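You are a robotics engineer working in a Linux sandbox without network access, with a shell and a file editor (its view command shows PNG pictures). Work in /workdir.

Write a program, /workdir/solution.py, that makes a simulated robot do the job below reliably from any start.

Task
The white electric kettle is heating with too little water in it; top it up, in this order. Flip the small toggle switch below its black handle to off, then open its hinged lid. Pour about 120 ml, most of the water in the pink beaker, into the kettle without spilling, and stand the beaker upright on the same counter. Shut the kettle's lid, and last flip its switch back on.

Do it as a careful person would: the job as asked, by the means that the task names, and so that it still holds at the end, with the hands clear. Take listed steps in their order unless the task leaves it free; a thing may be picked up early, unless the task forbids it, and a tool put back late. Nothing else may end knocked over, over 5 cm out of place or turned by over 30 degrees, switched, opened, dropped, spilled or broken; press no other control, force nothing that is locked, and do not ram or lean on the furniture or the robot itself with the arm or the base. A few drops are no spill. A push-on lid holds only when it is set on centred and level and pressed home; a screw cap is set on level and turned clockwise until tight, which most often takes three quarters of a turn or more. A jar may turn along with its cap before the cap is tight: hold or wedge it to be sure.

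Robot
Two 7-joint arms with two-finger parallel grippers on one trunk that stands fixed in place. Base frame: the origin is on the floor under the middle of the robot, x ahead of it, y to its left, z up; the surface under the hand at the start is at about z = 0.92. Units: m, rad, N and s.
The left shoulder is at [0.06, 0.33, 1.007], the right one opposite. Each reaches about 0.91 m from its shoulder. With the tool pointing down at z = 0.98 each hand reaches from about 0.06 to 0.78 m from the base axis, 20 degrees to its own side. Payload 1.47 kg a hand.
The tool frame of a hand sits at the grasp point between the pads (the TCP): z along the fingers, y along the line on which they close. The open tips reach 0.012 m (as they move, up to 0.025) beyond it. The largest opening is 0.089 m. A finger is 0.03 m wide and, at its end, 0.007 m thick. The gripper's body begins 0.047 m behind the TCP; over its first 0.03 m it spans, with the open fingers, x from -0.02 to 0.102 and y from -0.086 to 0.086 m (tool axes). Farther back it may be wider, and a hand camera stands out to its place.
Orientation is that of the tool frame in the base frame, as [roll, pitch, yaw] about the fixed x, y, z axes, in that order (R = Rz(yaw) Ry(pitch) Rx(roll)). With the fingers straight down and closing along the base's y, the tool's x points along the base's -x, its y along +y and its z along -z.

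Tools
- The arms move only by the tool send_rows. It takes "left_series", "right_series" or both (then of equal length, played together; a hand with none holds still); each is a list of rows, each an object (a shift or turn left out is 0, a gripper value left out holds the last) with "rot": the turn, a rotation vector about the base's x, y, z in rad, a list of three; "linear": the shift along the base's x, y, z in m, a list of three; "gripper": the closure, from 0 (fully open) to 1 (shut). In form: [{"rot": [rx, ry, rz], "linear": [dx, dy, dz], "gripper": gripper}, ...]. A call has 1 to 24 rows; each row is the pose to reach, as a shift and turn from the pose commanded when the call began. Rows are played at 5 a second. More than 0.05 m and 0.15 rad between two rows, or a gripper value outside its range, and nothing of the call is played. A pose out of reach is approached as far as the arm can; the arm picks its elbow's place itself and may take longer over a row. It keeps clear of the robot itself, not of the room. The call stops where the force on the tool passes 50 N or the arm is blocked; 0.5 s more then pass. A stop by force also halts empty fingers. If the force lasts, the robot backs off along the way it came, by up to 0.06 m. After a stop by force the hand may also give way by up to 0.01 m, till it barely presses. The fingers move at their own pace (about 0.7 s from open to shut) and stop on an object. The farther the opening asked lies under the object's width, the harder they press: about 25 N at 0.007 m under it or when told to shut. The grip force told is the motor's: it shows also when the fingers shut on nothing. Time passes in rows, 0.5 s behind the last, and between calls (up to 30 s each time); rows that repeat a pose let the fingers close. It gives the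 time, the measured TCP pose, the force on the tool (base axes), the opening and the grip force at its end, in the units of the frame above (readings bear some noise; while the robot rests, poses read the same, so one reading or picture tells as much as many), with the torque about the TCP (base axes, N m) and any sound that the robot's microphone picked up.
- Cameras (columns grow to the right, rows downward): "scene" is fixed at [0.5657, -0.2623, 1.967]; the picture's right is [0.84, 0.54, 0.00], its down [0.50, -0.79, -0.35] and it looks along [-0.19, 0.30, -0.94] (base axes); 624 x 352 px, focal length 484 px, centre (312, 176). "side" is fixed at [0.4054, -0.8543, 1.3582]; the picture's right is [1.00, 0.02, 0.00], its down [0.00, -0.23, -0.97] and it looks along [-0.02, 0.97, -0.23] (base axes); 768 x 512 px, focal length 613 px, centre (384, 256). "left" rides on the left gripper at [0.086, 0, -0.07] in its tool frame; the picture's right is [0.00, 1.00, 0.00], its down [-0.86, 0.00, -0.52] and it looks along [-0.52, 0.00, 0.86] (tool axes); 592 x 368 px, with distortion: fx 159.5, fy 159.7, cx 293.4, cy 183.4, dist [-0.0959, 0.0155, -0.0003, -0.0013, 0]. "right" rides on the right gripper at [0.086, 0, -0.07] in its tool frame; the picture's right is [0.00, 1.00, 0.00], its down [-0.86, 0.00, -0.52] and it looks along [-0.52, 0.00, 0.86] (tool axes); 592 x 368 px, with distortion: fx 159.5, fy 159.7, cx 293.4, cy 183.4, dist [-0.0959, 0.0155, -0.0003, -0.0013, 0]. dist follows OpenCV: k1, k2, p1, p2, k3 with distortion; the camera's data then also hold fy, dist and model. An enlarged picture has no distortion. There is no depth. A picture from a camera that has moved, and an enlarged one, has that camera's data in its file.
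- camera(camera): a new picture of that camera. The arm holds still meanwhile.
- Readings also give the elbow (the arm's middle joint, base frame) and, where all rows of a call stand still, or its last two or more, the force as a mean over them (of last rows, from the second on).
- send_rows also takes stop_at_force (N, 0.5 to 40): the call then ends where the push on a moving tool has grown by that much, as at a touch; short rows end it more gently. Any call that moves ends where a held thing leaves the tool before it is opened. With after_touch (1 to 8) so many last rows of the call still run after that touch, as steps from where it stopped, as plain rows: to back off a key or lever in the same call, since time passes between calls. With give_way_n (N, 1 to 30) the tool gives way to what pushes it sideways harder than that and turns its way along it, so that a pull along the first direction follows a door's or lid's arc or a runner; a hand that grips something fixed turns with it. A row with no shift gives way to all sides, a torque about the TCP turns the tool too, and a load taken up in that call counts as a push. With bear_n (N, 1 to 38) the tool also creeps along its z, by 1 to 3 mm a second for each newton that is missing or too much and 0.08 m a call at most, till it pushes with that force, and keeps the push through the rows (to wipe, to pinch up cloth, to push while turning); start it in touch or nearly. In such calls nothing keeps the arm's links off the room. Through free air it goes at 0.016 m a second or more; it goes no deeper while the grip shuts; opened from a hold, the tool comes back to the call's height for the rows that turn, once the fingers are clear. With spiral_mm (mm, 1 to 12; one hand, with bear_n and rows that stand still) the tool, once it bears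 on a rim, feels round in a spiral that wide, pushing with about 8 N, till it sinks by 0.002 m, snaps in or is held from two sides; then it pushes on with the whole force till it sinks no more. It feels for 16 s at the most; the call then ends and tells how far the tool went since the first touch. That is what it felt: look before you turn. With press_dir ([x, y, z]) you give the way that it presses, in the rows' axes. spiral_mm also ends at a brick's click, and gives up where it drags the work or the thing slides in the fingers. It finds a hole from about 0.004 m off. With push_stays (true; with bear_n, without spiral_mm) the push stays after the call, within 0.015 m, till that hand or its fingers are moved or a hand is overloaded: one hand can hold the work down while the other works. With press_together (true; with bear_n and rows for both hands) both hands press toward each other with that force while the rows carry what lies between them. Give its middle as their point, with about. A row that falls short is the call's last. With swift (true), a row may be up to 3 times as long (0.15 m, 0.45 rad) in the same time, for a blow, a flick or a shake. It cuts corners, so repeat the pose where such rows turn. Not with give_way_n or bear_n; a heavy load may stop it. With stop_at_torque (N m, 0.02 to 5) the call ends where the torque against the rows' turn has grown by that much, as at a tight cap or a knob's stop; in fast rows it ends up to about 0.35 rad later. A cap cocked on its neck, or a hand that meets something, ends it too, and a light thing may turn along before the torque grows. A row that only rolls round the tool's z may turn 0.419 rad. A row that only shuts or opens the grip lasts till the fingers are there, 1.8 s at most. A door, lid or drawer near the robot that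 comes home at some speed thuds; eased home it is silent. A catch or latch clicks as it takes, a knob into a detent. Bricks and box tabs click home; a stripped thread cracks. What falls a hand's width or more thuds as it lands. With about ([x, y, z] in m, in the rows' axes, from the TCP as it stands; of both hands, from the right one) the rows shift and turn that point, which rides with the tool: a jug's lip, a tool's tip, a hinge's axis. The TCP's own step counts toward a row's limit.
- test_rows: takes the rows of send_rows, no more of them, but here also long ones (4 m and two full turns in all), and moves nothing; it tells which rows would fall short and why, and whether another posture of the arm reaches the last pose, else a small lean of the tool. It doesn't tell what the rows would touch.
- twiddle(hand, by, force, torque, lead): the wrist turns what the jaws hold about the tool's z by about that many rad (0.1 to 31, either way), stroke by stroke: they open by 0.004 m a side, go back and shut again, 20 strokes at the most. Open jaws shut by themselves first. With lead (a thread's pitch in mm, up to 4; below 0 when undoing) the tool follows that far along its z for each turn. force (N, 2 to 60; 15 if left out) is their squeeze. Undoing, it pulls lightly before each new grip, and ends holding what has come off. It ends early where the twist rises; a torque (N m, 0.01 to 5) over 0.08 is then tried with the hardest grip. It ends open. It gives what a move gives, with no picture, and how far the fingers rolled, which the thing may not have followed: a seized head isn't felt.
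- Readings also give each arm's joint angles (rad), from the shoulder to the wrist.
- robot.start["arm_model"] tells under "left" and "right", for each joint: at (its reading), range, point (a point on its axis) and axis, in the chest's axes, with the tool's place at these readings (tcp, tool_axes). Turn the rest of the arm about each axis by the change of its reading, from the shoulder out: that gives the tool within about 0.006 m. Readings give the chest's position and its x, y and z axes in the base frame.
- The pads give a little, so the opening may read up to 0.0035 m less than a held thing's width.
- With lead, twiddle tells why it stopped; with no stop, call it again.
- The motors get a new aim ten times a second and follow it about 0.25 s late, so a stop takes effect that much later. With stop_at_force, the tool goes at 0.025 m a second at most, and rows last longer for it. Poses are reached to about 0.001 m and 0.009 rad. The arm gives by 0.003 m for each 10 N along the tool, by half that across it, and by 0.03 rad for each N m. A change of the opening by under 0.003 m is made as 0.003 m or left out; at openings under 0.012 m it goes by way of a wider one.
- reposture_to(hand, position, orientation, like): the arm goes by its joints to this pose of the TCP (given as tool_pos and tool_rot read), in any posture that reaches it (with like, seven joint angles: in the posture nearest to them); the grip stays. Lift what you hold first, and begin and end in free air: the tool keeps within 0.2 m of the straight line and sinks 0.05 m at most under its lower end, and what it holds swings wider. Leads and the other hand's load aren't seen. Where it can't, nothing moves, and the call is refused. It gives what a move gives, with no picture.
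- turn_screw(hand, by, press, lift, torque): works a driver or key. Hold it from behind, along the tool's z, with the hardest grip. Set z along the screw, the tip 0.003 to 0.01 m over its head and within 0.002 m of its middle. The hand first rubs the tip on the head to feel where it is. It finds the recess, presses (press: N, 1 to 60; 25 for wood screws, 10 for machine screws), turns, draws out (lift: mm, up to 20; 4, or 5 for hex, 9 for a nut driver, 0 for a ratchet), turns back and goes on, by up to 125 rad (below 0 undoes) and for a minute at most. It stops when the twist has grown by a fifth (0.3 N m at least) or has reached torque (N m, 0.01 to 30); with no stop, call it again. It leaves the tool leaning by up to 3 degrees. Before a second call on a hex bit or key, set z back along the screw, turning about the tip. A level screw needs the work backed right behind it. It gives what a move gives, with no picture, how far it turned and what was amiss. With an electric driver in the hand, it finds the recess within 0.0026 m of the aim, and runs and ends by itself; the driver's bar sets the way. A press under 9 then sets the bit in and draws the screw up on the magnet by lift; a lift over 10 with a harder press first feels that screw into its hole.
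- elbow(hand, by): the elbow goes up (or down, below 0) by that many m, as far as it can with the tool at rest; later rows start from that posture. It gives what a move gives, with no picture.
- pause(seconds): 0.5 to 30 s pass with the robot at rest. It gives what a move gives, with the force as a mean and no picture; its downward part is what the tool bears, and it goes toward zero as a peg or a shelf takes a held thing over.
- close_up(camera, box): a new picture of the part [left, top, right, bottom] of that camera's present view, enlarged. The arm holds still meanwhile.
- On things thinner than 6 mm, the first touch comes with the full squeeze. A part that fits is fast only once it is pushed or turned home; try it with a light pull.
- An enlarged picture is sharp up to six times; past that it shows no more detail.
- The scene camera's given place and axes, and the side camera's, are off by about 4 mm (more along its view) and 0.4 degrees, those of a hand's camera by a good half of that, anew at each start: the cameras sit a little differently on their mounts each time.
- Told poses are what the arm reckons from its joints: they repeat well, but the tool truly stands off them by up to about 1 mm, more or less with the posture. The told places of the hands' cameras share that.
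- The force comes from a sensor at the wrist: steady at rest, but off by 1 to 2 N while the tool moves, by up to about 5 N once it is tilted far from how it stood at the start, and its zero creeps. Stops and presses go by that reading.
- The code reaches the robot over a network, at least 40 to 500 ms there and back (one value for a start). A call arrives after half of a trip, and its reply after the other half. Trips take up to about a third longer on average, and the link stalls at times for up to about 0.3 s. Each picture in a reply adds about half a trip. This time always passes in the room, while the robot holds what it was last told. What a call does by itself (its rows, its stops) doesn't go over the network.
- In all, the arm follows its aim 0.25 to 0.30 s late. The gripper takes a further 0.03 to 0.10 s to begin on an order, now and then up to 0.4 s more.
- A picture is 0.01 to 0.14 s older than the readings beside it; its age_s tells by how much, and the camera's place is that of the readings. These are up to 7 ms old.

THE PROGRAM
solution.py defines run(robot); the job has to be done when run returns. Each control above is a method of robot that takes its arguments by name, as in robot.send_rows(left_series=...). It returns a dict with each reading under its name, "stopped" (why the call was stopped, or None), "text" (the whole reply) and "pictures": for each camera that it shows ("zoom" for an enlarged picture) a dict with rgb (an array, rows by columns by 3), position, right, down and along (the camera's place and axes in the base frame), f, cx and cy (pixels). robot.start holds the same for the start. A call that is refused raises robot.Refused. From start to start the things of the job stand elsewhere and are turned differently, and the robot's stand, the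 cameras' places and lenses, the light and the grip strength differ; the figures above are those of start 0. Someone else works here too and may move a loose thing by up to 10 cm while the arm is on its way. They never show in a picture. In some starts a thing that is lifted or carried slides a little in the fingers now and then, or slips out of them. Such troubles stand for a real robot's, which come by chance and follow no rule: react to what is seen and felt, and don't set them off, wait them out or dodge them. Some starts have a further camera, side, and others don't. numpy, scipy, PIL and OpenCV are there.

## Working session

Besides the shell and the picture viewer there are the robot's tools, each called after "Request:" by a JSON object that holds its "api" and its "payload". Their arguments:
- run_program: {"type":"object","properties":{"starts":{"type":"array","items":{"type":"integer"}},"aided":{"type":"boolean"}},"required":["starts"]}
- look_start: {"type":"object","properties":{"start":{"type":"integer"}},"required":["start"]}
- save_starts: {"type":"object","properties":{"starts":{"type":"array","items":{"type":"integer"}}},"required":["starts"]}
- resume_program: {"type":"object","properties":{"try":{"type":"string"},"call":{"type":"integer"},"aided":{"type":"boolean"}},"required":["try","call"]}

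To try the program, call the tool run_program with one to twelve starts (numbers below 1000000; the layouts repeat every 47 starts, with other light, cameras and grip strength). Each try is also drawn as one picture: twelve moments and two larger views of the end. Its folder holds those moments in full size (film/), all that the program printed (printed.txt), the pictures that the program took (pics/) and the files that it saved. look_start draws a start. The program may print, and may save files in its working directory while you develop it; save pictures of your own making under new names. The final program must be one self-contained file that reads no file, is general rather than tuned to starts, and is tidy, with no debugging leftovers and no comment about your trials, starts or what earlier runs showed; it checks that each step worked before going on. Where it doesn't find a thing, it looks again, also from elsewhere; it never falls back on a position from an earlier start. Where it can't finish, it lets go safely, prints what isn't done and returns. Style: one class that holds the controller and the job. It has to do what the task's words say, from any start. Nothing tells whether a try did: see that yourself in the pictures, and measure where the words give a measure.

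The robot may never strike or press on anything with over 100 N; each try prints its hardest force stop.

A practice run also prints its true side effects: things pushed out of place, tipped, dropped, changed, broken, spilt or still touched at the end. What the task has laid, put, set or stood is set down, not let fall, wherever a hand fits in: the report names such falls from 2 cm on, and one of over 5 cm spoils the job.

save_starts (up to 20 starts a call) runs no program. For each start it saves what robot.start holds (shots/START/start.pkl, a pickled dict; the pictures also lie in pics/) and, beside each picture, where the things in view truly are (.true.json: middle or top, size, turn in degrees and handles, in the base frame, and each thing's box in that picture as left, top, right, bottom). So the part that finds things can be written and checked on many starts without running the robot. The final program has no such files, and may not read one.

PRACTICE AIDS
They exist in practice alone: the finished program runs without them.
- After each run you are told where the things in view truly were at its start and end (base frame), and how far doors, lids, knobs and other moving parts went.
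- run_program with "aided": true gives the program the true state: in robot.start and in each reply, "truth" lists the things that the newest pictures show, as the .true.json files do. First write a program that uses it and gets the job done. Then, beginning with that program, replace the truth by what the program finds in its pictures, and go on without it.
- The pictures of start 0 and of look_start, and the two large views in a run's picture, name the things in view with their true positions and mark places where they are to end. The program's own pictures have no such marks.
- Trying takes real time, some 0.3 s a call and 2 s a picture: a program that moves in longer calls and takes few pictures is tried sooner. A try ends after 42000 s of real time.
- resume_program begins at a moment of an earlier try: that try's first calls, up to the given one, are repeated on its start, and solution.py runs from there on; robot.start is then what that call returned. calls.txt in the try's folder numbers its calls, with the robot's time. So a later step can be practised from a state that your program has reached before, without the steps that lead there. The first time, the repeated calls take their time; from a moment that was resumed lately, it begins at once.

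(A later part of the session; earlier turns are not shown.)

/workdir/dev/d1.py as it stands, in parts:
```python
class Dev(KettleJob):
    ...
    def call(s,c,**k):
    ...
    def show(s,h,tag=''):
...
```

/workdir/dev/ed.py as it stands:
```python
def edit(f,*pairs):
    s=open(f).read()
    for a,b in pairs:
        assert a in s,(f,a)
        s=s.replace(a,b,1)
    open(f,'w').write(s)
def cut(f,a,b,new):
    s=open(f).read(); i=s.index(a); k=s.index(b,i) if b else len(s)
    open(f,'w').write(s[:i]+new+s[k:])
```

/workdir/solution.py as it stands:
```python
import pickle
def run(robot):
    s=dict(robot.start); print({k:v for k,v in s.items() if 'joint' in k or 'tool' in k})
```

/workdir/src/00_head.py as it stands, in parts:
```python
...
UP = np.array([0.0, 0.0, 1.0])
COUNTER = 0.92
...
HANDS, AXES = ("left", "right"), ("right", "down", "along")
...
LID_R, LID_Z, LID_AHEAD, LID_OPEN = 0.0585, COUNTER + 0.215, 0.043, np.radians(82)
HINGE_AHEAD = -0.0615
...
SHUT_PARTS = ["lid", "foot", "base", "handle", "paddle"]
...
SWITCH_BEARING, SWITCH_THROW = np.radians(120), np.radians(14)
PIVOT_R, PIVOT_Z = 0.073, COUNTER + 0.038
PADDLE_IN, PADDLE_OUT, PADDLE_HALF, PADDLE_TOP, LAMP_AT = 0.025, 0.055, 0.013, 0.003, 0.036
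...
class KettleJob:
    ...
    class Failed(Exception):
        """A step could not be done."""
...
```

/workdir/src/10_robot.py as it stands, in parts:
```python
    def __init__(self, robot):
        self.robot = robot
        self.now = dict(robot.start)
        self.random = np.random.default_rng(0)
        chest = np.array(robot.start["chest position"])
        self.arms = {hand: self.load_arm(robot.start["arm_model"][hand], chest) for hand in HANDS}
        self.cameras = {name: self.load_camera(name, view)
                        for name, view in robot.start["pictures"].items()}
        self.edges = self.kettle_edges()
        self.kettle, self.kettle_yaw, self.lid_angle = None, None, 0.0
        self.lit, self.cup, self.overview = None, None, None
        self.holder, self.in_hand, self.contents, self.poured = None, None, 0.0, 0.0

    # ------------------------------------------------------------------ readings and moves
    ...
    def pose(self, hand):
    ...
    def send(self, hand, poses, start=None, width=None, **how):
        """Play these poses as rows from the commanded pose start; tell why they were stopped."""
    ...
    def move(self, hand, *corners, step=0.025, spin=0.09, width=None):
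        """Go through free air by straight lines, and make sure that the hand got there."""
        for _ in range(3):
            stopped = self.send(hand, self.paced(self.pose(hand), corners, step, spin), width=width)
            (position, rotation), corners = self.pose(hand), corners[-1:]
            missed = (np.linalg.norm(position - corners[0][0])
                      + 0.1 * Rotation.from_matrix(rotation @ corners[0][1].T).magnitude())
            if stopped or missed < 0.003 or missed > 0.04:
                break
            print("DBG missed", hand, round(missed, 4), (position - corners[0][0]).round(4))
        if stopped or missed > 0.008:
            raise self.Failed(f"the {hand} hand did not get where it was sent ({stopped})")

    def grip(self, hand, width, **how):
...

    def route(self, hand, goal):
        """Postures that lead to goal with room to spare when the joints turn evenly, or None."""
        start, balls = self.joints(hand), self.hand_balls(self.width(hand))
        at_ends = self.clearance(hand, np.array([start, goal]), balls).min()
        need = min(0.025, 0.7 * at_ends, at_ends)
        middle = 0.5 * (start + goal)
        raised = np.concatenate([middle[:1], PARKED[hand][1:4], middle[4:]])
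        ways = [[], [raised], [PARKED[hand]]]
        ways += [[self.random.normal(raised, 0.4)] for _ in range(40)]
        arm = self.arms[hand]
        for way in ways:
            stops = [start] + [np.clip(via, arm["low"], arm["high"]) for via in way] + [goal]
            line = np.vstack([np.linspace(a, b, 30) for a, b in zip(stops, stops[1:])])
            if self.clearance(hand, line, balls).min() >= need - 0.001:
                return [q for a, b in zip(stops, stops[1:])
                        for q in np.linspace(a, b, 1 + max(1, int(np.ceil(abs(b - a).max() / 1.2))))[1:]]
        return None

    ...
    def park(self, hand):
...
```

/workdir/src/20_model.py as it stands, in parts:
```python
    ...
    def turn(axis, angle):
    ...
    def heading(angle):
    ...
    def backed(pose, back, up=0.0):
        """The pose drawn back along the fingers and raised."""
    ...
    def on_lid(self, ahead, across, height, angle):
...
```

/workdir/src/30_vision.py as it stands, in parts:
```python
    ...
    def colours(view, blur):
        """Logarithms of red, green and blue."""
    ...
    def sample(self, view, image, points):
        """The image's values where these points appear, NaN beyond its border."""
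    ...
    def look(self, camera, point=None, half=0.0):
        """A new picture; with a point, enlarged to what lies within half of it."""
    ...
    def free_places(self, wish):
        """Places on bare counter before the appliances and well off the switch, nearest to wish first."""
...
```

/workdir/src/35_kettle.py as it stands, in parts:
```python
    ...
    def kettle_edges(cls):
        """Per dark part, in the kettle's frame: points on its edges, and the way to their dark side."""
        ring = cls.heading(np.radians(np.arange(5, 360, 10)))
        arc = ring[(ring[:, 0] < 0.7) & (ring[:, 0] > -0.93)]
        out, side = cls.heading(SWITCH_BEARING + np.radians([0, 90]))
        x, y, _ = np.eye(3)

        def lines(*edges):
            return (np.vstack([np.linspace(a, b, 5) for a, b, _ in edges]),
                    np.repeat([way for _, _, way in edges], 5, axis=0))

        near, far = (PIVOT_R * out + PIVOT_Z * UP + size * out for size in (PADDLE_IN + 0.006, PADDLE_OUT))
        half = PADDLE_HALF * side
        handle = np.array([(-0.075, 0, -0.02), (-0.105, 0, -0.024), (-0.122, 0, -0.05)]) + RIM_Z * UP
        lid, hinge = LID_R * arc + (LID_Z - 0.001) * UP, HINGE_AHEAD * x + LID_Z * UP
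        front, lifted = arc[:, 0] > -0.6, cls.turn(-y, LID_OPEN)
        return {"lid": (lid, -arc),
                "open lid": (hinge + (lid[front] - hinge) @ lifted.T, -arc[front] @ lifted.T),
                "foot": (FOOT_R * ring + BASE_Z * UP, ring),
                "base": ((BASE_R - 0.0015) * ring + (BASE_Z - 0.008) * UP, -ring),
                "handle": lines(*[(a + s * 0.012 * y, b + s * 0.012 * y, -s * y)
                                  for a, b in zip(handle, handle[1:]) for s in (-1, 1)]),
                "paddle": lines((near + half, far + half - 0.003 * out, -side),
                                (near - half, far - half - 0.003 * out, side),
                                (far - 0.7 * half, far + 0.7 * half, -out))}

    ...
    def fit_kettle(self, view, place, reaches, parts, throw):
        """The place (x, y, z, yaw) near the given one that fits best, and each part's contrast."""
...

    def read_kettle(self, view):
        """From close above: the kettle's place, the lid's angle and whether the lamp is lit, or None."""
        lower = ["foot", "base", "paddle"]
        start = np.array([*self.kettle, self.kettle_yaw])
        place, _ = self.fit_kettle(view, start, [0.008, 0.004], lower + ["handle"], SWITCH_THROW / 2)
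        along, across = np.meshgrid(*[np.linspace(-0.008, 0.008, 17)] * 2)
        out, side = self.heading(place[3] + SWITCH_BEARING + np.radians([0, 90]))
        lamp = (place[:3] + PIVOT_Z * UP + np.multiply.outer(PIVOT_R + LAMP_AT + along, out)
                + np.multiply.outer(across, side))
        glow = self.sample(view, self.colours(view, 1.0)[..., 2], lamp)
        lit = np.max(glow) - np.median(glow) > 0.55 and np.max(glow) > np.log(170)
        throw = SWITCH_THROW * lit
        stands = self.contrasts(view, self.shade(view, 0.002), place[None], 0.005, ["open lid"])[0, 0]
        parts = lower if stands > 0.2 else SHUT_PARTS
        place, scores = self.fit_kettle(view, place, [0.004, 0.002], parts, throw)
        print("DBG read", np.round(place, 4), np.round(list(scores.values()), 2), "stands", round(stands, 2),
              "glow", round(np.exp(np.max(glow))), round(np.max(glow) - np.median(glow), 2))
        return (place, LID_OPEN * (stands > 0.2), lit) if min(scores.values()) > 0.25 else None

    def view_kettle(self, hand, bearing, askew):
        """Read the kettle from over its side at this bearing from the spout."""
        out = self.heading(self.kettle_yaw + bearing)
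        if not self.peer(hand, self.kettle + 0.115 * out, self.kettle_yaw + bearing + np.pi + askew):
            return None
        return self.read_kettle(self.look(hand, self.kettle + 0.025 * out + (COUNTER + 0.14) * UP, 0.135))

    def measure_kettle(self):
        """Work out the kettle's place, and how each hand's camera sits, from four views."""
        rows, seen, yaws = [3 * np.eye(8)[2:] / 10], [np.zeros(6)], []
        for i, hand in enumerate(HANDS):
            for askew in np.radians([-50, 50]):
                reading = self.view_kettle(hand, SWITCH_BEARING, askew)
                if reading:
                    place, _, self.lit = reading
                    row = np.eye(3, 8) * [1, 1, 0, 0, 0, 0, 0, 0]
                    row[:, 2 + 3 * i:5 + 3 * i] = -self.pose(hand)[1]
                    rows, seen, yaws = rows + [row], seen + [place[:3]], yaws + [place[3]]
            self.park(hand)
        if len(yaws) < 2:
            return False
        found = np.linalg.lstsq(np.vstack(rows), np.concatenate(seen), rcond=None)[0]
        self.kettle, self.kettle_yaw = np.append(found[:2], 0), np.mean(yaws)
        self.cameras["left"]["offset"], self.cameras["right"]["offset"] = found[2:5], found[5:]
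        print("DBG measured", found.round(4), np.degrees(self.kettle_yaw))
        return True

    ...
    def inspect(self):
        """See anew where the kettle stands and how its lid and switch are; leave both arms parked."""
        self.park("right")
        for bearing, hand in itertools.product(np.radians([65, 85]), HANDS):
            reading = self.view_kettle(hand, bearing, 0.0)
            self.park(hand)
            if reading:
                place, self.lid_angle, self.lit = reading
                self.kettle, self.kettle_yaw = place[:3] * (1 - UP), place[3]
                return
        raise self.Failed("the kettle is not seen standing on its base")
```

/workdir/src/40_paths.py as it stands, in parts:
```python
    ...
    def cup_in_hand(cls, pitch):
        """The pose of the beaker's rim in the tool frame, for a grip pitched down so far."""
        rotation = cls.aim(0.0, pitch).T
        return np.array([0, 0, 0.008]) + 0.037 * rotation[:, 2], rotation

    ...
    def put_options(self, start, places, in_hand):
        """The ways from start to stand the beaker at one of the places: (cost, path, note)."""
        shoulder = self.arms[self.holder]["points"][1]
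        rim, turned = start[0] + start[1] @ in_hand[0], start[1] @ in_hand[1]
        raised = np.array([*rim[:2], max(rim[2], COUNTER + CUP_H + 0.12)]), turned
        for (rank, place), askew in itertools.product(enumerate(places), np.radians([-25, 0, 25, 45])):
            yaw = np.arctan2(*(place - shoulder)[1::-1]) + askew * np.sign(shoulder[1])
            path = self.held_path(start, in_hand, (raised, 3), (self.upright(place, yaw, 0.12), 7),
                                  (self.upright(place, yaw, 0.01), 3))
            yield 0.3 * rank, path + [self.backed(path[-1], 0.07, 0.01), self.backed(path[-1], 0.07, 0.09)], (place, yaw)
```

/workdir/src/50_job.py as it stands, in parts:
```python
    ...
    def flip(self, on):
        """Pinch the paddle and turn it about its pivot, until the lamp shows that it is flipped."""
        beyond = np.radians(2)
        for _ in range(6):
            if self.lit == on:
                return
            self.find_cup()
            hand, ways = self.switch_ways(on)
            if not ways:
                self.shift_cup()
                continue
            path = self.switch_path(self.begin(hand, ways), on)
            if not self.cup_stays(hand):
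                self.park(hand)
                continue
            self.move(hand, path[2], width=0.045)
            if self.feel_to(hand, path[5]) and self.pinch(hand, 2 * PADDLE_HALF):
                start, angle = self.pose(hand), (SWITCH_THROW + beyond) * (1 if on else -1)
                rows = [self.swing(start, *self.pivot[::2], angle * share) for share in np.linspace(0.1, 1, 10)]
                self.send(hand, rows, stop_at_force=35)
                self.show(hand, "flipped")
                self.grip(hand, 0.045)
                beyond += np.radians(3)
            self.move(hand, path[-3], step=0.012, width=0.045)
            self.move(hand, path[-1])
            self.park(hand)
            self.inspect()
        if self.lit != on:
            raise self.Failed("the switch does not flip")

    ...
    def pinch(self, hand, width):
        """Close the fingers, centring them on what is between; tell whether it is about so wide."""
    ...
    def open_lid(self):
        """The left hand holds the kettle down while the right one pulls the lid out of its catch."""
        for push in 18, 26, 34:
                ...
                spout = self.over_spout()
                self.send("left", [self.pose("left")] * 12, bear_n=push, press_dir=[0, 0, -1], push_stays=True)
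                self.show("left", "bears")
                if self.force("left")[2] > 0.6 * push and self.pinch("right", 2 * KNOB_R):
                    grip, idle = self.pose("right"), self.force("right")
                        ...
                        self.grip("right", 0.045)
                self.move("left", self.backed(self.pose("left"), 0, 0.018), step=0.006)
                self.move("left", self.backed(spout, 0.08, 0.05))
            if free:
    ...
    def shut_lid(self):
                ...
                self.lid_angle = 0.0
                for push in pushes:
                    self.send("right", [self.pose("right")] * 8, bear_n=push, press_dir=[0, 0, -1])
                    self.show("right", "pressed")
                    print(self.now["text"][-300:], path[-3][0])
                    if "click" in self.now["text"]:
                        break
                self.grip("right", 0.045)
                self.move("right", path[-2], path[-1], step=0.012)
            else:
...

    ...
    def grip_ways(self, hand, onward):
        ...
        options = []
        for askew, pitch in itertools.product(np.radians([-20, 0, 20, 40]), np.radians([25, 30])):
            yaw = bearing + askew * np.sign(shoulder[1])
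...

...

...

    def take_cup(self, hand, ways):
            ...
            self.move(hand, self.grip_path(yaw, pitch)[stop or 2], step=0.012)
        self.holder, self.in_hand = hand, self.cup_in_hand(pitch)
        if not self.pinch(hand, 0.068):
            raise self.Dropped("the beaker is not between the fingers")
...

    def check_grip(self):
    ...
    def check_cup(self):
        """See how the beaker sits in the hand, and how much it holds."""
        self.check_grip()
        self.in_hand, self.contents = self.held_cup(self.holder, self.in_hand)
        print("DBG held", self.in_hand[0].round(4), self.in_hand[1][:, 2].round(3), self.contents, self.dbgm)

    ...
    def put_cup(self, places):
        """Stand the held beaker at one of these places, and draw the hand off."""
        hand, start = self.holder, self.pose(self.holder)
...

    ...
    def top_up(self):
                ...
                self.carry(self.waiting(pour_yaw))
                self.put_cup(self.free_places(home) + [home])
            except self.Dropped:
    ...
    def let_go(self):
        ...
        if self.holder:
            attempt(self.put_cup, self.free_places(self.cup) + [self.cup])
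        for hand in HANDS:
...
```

```bash
cd /workdir; cat > dev/e.py <<'EOF'
import sys; sys.path.insert(0,'dev')
from ed import *
edit('src/35_kettle.py',
('''        lid, hinge = LID_R * arc + (LID_Z - 0.001) * UP, HINGE_AHEAD * x + LID_Z * UP
        front, lifted = arc[:, 0] > -0.6, cls.turn(-y, LID_OPEN)
        return {"lid": (lid, -arc),
                "open lid": (hinge + (lid[front] - hinge) @ lifted.T, -arc[front] @ lifted.T),
''','''        return {"lid": (LID_R * arc + (LID_Z - 0.001) * UP, -arc),
'''),
('''        x, y, _ = np.eye(3)
''','''        y = np.eye(3)[1]
'''))
cut('src/35_kettle.py','    def read_kettle','    def view_kettle','''    def lid_seen(self, view):
        """The lid's angle, from which of its two places is dark all over; None if neither is."""
        shade = self.shade(view, 0.001)
        ahead, across = np.mgrid[-0.024:0.034:0.004, -0.048:0.049:0.004]
        inner = np.hypot(ahead, across) < LID_R - 0.01
        ring = self.kettle + 0.115 * self.heading(self.kettle_yaw + np.radians(range(20, 160, 5)))
        counter = np.nanmedian(self.sample(view, shade, ring + COUNTER * UP))
        light = {angle: np.nanpercentile(self.sample(view, shade, spots), 75) - counter
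                 for angle in (0.0, LID_OPEN)
                 for spots in [self.on_lid(ahead[inner], across[inner], LID_Z, angle)]}
        print("DBG lid", np.round(list(light.values()), 2))
        angle = min(light, key=light.get)
        return angle if light[angle] < min(-0.2, max(light.values()) - 0.15) else None

    def read_kettle(self, view, lid_angle):
        """From close above: the kettle's place and whether the lamp is lit, or None."""
        lower = ["foot", "base", "paddle"]
        start = np.array([*self.kettle, self.kettle_yaw])
        place, _ = self.fit_kettle(view, start, [0.008, 0.004], lower + ["handle"], SWITCH_THROW / 2)
        along, across = np.meshgrid(*[np.linspace(-0.008, 0.008, 17)] * 2)
        out, side = self.heading(place[3] + SWITCH_BEARING + np.radians([0, 90]))
        lamp = (place[:3] + PIVOT_Z * UP + np.multiply.outer(PIVOT_R + LAMP_AT + along, out)
                + np.multiply.outer(across, side))
        glow = self.sample(view, self.colours(view, 1.0)[..., 2], lamp)
        lit = np.max(glow) - np.median(glow) > 0.5 and np.max(glow) > np.log(170)
        parts = lower if lid_angle else SHUT_PARTS
        place, scores = self.fit_kettle(view, place, [0.004, 0.002], parts, SWITCH_THROW * lit)
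        print("DBG read", np.round(place, 4), np.round(list(scores.values()), 2),
              "glow", round(np.exp(np.max(glow))), round(np.max(glow) - np.median(glow), 2))
        return (place, lit) if min(scores.values()) > 0.15 and np.mean(list(scores.values())) > 0.4 else None

''')
edit('src/35_kettle.py',
('''"""Read the kettle from over its side at this bearing from the spout."""''','''"""A picture of the kettle from over its side at this bearing from the spout, or None."""'''),
('''        return self.read_kettle(self.look(hand, self.kettle + 0.025 * out + (COUNTER + 0.14) * UP, 0.135))''',
 '''        return self.look(hand, self.kettle + 0.025 * out + (COUNTER + 0.14) * UP, 0.135)'''),
('''                reading = self.view_kettle(hand, SWITCH_BEARING, askew)
                if reading:
                    place, _, self.lit = reading
''','''                view = self.view_kettle(hand, SWITCH_BEARING, askew)
                reading = view and self.read_kettle(view, 0.0)
                if reading:
                    place, self.lit = reading
'''),
('''        for bearing, hand in itertools.product(np.radians([65, 85]), HANDS):
            reading = self.view_kettle(hand, bearing, 0.0)
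            self.park(hand)
            if reading:
                place, self.lid_angle, self.lit = reading
''','''        for bearing, hand in itertools.product(np.radians([65, 50, 80]), HANDS):
            view = self.view_kettle(hand, bearing, 0.0)
            self.park(hand)
            angle = view and self.lid_seen(view)
            reading = angle is not None and self.read_kettle(view, angle)
            if reading:
                self.lid_angle, (place, self.lit) = angle, reading
'''))
edit('src/40_paths.py',('np.radians([-25, 0, 25, 45])','np.radians([-40, -25, -10, 10, 30, 50])'))
edit('src/50_job.py',
('''        if not ways:
            raise self.Failed("there is no way to a free place for the beaker")
        place, yaw = ways[0][1]
''','''        place, yaw = ways[0][1] if ways else (self.cup, self.grip_yaw)
'''),
('"""Stand the held beaker at one of these places, and draw the hand off."""','"""Stand the held beaker at one of these places, else where it came from, and draw off."""'),
('self.holder, self.in_hand = hand, self.cup_in_hand(pitch)','self.holder, self.in_hand, self.grip_yaw = hand, self.cup_in_hand(pitch), yaw'),
('self.free_places(home) + [home]','self.free_places(home)'),
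('self.free_places(self.cup) + [self.cup]','self.free_places(self.cup)'),
('''        self.check_grip()
        self.in_hand, self.contents''','''        self.call("pause", seconds=1.5)  # the water calms
        self.check_grip()
        self.in_hand, self.contents'''),
('np.radians([-20, 0, 20, 40]), np.radians([25, 30])','np.radians([-40, -20, 0, 20, 40, 60]), np.radians([25, 30])'))
edit('src/00_head.py',('''        self.holder, self.in_hand, self.contents, self.poured = None, None, 0.0, 0.0
''','''        self.holder, self.in_hand, self.grip_yaw = None, None, None
        self.contents, self.poured = 0.0, 0.0
'''))
EOF
python dev/e.py; cat src/*.py dev/d1.py > solution.py; python -c "import solution"
```

```text
Traceback (most recent call last):
  File "/workdir/dev/e.py", line 86, in <module>
    edit('src/00_head.py',('''        self.holder, self.in_hand, self.contents, self.poured = None, None, 0.0, 0.0
    ~~~~^^^^^^^^^^^^^^^^^^^^^^^^^^^^^^^^^^^^^^^^^^^^^^^^^^^^^^^^^^^^^^^^^^^^^^^^^^^^^^^^^^^^^^^^^^^^^^^^^^^^^^^^^^
  File "/workdir/dev/ed.py", line 4, in edit
    assert a in s,(f,a)
           ^^^^^^
AssertionError: ('src/00_head.py', '        self.holder, self.in_hand, self.contents, self.poured = None, None, 0.0, 0.0\n')
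```

Request:
{"api": "run_program", "payload": {"starts": [0], "aided": true}}

```text
start 0: the program ran to its end; ended at 245 s after 133 calls; force stops 0; side effects: none; picture: runs/017_start0/film.png
truly, at the start (base frame, m): electric kettle switch middle [0.564, 0.013, 0.949], turned to 14.0 degrees (shut 0.0, open 14.0); electric kettle lid middle [0.661, 0.065, 1.135], turned to -0.0 degrees (shut 0.0, open 82.0); pink plastic beaker middle [0.362, -0.225, 0.968], turned -80.0 degrees; electric kettle middle [0.66, 0.037, 1.034], turned -90.0 degrees; street counter top [0.4, 0.2, 0.92], turned 90.0 degrees; bread roll middle [0.396, 0.168, 0.944]; bread roll middle [0.401, 0.095, 0.944]; enamel plate middle [0.4, 0.13, 0.929], turned 90.0 degrees
truly, at the end (base frame, m): electric kettle switch middle [0.56, 0.011, 0.949], turned to 14.0 degrees (shut 0.0, open 14.0); electric kettle lid middle [0.655, 0.064, 1.135], turned to -0.0 degrees (shut 0.0, open 82.0); pink plastic beaker middle [0.366, -0.229, 0.968], turned -79.0 degrees; electric kettle middle [0.655, 0.036, 1.034], turned -89.0 degrees; street counter top [0.4, 0.2, 0.92], turned 90.0 degrees
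truly, parts that move: electric kettle switch turns from 0 (shut) to 14 (open) degrees: 14 at the start, -0 to 14 on the way, 14 at the end; electric kettle lid turns from 0 (shut) to 82 (open) degrees: -0 at the start, -0 to 81.8 on the way, -0 at the end; lowest louvre of the street window turns from 0 (shut) to 70 (open) degrees: 35 at the start, 35 to 35 on the way, 35 at the end; second louvre of the street window turns from 0 (shut) to 70 (open) degrees: 35 at the start, 35 to 35 on the way, 35 at the end; sandwich press switch turns from -7 (shut) to 7 (open) degrees: -7 at the start, -7 to -7 on the way, -7 at the end; third street counter drawer slides from 0 (shut) to 370 (open) mm: 0 at the start, 0 to 0 on the way, 0 at the end; coffee maker switch turns from 0 (shut) to 44 (open) degrees: -0 at the start, -0 to -0 on the way, -0 at the end; sandwich press lid turns from 0 (shut) to 100 (open) degrees: -0 at the start, -0 to -0 on the way, -0 at the end
 36.57962728079392 0.0607993959398481
93 STOP send_rows stopped in row 14 (left hand): the force on the tool changed by as much as was asked; the commanded pose now lies on the row's line, as far along as the tool got
93 l stood t 168.5 [0.3682, -0.2207, 0.9808] F [-0.4, 0.9, 0.4] w 0.0632 17.6 K [0.661, 0.035] -90.0 0 lid 81.8 sw 0.0 cup [0.366, -0.229, 0.968] 1
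103 r felt t 188.8 [0.6505, -0.0156, 1.2135] F [0.2, 0.1, 0.2] w 0.0445 0.0 K [0.661, 0.035] -90.0 0 lid 81.7 sw 0.0 cup [0.366, -0.229, 0.968] 0
104 r pinched t 190.6 [0.6505, -0.0161, 1.2134] F [0.1, 0.2, 0.5] w 0.0236 24.2 K [0.661, 0.035] -90.0 0 lid 80.7 sw 0.0 cup [0.366, -0.229, 0.968] 0
105 r swung t 196.0 [0.6496, 0.078, 1.1717] F [-1.5, -3.0, -0.2] w 0.0236 24.8 K [0.661, 0.035] -89.0 0 lid 2.5 sw 0.0 cup [0.366, -0.229, 0.968] 0
106 r pressed t 198.3 [0.6495, 0.0785, 1.1708] F [1.0, -1.3, 10.0] w 0.0236 24.6 K [0.661, 0.035] -89.0 0 lid 2.1 sw 0.0 cup [0.366, -0.229, 0.968] 0
: 24.6
right_joint angles: [-1.41, -1.124, 1.482, 1.546, 0.897, 0.518, 0.293]
right_elbow: [0.0699, -0.0629, 1.138]
right joints allow a turn about the tool's z of: [2.793, -4.363]
chest position: [-0.0003, -0.0001, 1.007]
chest axes: [[1.0, 0.0, 0.0002], [0.0, 1.0, 0.0001], [-0.0002, -0.0001, 1.0]] [0.64989126 0.08063647 1.16852615]
107 r pressed t 200.5 [0.6494, 0.0791, 1.1676] F [5.0, 2.3, 17.4] w 0.0236 25.2 K [0.661, 0.035] -89.0 0 lid 0.1 sw 0.0 cup [0.366, -0.229, 0.968] 0
5.2
right_joint angles: [-1.405, -1.134, 1.485, 1.56, 0.902, 0.494, 0.291]
right_elbow: [0.0679, -0.0609, 1.1351]
right joints allow a turn about the tool's z of: [2.793, -4.363]
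chest position: [-0.0003, 0.0, 1.007]
chest axes: [[1.0, 0.0, 0.0002], [0.0, 1.0, 0.0], [-0.0002, 0.0, 1.0]]
heard: click [0.64989126 0.08063647 1.16852615]
DBG missed right 0.0196 [ 0.0004 -0.0008 -0.016 ]
DBG lid [-0.5   0.07]
DBG read [0.6543 0.0696 0.0008 1.5955] [0.71 0.88 0.32 0.36 0.66] glow 78 0.06
123 l felt t 228.1 [0.5518, 0.0063, 0.9686] F [0.0, 0.7, 0.1] w 0.0452 0.0 K [0.655, 0.036] -89.0 0 lid -0.0 sw 0.0 cup [0.366, -0.229, 0.968] 0
124 l pinched t 229.7 [0.5518, 0.0065, 0.9685] F [-0.6, 1.1, 0.4] w 0.0259 24.4 K [0.655, 0.036] -89.0 0 lid -0.0 sw -0.0 cup [0.366, -0.229, 0.968] 0
125 l flipped t 232.4 [0.5508, 0.0053, 0.9563] F [0.1, 0.6, 2.0] w 0.0259 25.2 K [0.655, 0.036] -89.0 0 lid -0.0 sw 14.0 cup [0.366, -0.229, 0.968] 0
DBG lid [-0.51  0.03]
DBG read [0.654  0.0702 0.0012 1.6085] [0.7  0.89 0.28 0.39 0.62] glow 257 1.0
Done: 119 ml poured.
```

```bash
cd /workdir; cut -c1-170 runs/017_start0/printed.txt | sed -n 8,34p; grep -n "self.holder, self.in_hand, self.contents" src/*.py
```

```text
28 l flipped t 41.3 [0.5571, 0.0081, 0.9697] F [0.9, -0.1, -3.8] w 0.0259 24.9 K [0.66, 0.036] -90.0 0 lid -0.0 sw -0.0 cup [0.362, -0.225, 0.968] 0
DBG lid [-0.5   0.04]
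DBG read [ 0.66    0.0689 -0.0003  1.5815] [0.65 0.89 0.69 0.33 0.63] glow 91 0.05
41 r felt t 64.6 [0.6493, 0.0816, 1.1683] F [0.2, 0.1, -0.2] w 0.0448 0.1 K [0.66, 0.036] -90.0 0 lid -0.0 sw 0.0 cup [0.362, -0.225, 0.968] 0
46 l bears t 75.2 [0.6476, 0.1567, 1.1488] F [-1.2, 2.3, 18.0] w 0.0 18.1 K [0.66, 0.036] -90.0 0 lid -0.0 sw 0.0 cup [0.362, -0.225, 0.968] 0
47 r pinched t 77.0 [0.6487, 0.0805, 1.1694] F [-0.5, -0.8, 1.7] w 0.0236 24.7 K [0.661, 0.036] -90.0 0 lid 0.0 sw 0.0 cup [0.362, -0.225, 0.968] 0
48 r swung t 81.0 [0.6487, 0.0619, 1.1952] F [-0.1, 1.7, -1.2] w 0.0236 24.7 K [0.661, 0.036] -90.0 0 lid 20.3 sw 0.0 cup [0.362, -0.225, 0.968] 0
DBG missed left 0.0185 [ 0.0001 -0.0001 -0.0157]
52 r swung t 88.5 [0.6493, -0.0141, 1.2146] F [-1.3, 1.1, 2.4] w 0.0236 24.5 K [0.661, 0.035] -90.0 0 lid 76.8 sw 0.0 cup [0.362, -0.225, 0.968] 0
DBG lid [-0.   -0.89]
DBG read [ 0.661   0.0677 -0.0033  1.5785] [0.88 0.76 0.69] glow 79 0.06
71 l pinched t 119.3 [0.3637, -0.2169, 0.9816] F [-0.9, 1.7, 2.4] w 0.0632 19.9 K [0.661, 0.035] -90.0 0 lid 81.8 sw 0.0 cup [0.362, -0.225, 0.968] 0
DBG held [ 0.0299  0.0008 -0.0056] [ 0.91  -0.005 -0.415] 153.75079469307477 0.04695589747038301
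DBG pour [-101.26684459  -74.55595771  -60.        ] (np.float64(0.5830327574414131), np.float64(0.012299634756854813))
DBG held [ 0.031  -0.0002 -0.0049] [ 0.923  0.    -0.384] 154.46246764591135 0.06914718460464149
DBG held [ 0.0314  0.0001 -0.0049] [ 0.923  0.004 -0.385] 153.75079469307477 0.07005304975710092
84 l poured t 149.3 [0.6911, 0.1202, 1.2139] F [-1.2, 1.9, -0.7] w 0.0632 18.2 K [0.661, 0.035] -90.0 0 lid 81.8 sw 0.0 cup [0.693, 0.112, 1.2] 0
DBG held [ 0.031  -0.0003 -0.0047] [ 0.922  0.004 -0.387] 34.393557126384906 0.08042460591234182
DBG poured 153.75079469307477 34.393557126384906 119.35723756668986
DBG held [ 0.0313  0.0005 -0.0048] [ 0.927 -0.004 -0.375] 36.57962728079392 0.0607993959398481
93 STOP send_rows stopped in row 14 (left hand): the force on the tool changed by as much as was asked; the commanded pose now lies on the row's line, as far along as the
93 l stood t 168.5 [0.3682, -0.2207, 0.9808] F [-0.4, 0.9, 0.4] w 0.0632 17.6 K [0.661, 0.035] -90.0 0 lid 81.8 sw 0.0 cup [0.366, -0.229, 0.968] 1
103 r felt t 188.8 [0.6505, -0.0156, 1.2135] F [0.2, 0.1, 0.2] w 0.0445 0.0 K [0.661, 0.035] -90.0 0 lid 81.7 sw 0.0 cup [0.366, -0.229, 0.968] 0
104 r pinched t 190.6 [0.6505, -0.0161, 1.2134] F [0.1, 0.2, 0.5] w 0.0236 24.2 K [0.661, 0.035] -90.0 0 lid 80.7 sw 0.0 cup [0.366, -0.229, 0.968] 0
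105 r swung t 196.0 [0.6496, 0.078, 1.1717] F [-1.5, -3.0, -0.2] w 0.0236 24.8 K [0.661, 0.035] -89.0 0 lid 2.5 sw 0.0 cup [0.366, -0.229, 0.968] 0
106 r pressed t 198.3 [0.6495, 0.0785, 1.1708] F [1.0, -1.3, 10.0] w 0.0236 24.6 K [0.661, 0.035] -89.0 0 lid 2.1 sw 0.0 cup [0.366, -0.229, 0.968] 0
: 24.6
src/10_robot.py:12:        self.holder, self.in_hand, self.contents, self.poured = None, None, 0.0, 0.0
```

View /workdir/runs/017_start0/film.png

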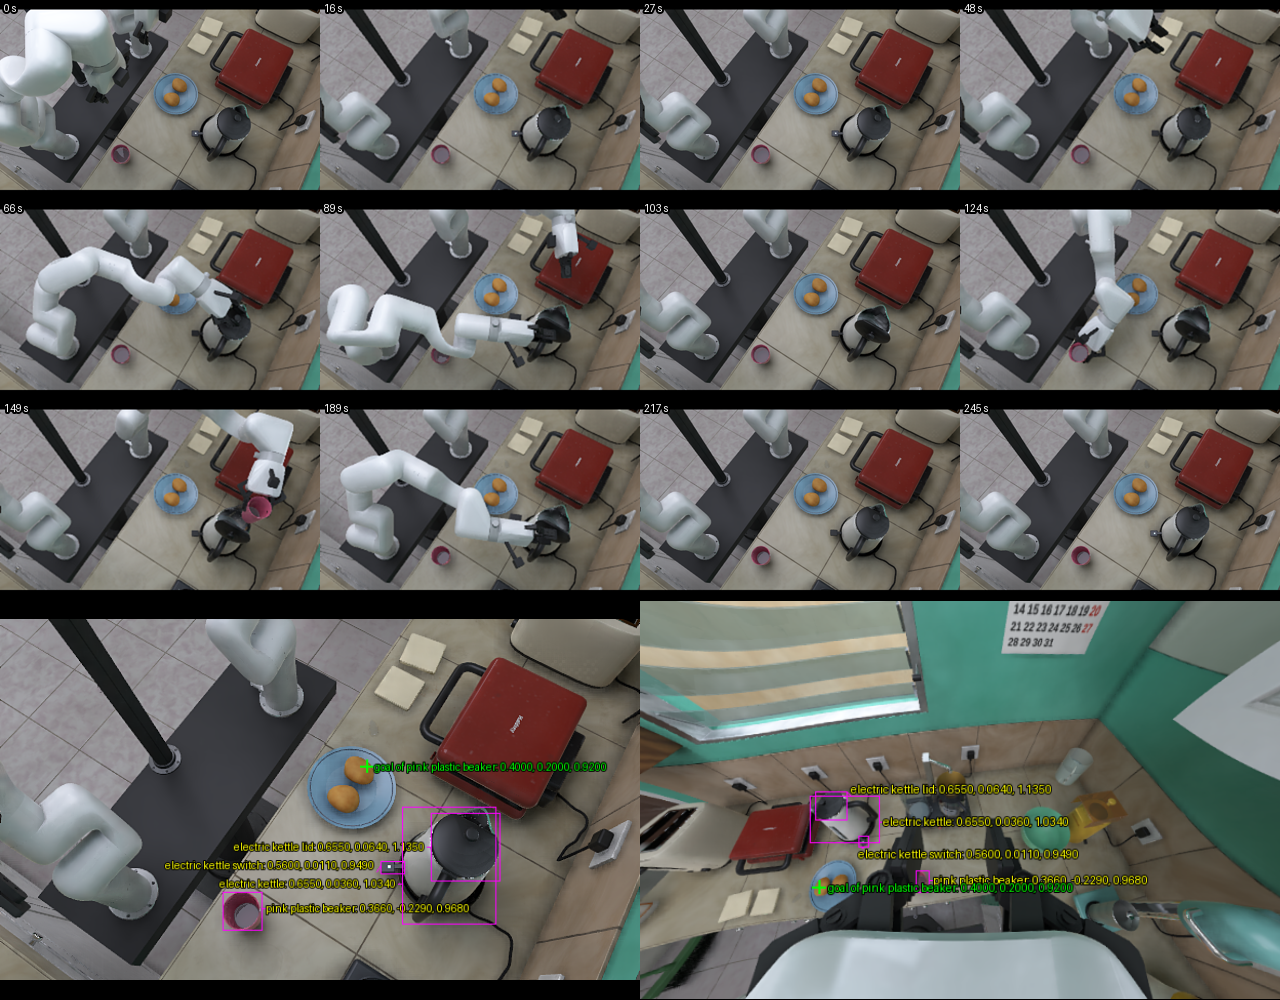

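```bash
cd /workdir; cat > dev/e.py <<'EOF'
import sys; sys.path.insert(0,'dev')
from ed import *
edit('src/10_robot.py',('''        self.holder, self.in_hand, self.contents, self.poured = None, None, 0.0, 0.0
''','''        self.holder, self.in_hand, self.grip_yaw = None, None, None
        self.contents, self.poured = 0.0, 0.0
'''),('''        for _ in range(3):
            stopped = self.send(hand, self.paced''','''        for _ in range(5):
            stopped = self.send(hand, self.paced'''),
('''    def route(self''','''    def press(self, hand, force, rows=8, **how):
        """Push straight down with this force; tell whether a click was heard."""
        self.send(hand, [self.pose(hand)] * rows, bear_n=force, press_dir=[0, 0, -1], **how)
        self.show(hand, f"press {force}")
        return "click" in self.now["text"]

    def lift_off(self, hand):
        """Rise straight up from what the hand has pressed on."""
        self.move(hand, self.backed(self.pose(hand), 0, 0.015), step=0.006)

    def route(self'''))
edit('src/40_paths.py',('0.037 * rotation','0.041 * rotation'))
edit('src/50_job.py',
('self.pinch(hand, 0.068)','self.pinch(hand, 0.065)'),('< 0.061','< 0.058'),
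('''                self.send("left", [self.pose("left")] * 12, bear_n=push, press_dir=[0, 0, -1], push_stays=True)
                self.show("left", "bears")
''','''                self.press("left", push, rows=12, push_stays=True)
'''),
('''                self.move("left", self.backed(self.pose("left"), 0, 0.018), step=0.006)
''','''                self.lift_off("left")
'''),
('''                for push in pushes:
                    self.send("right", [self.pose("right")] * 8, bear_n=push, press_dir=[0, 0, -1])
                    self.show("right", "pressed")
                    print(self.now["text"][-300:], path[-3][0])
                    if "click" in self.now["text"]:
                        break
                self.grip("right", 0.045)
''','''                home = any(self.press("right", push) for push in pushes)
                self.press("right", 2)
                self.grip("right", 0.045)
                self.show("right", f"let go {home}")
                self.lift_off("right")
'''))
EOF
python dev/e.py; cat src/*.py dev/d1.py > solution.py; python -c "import solution"
```

```text
(no output)
```

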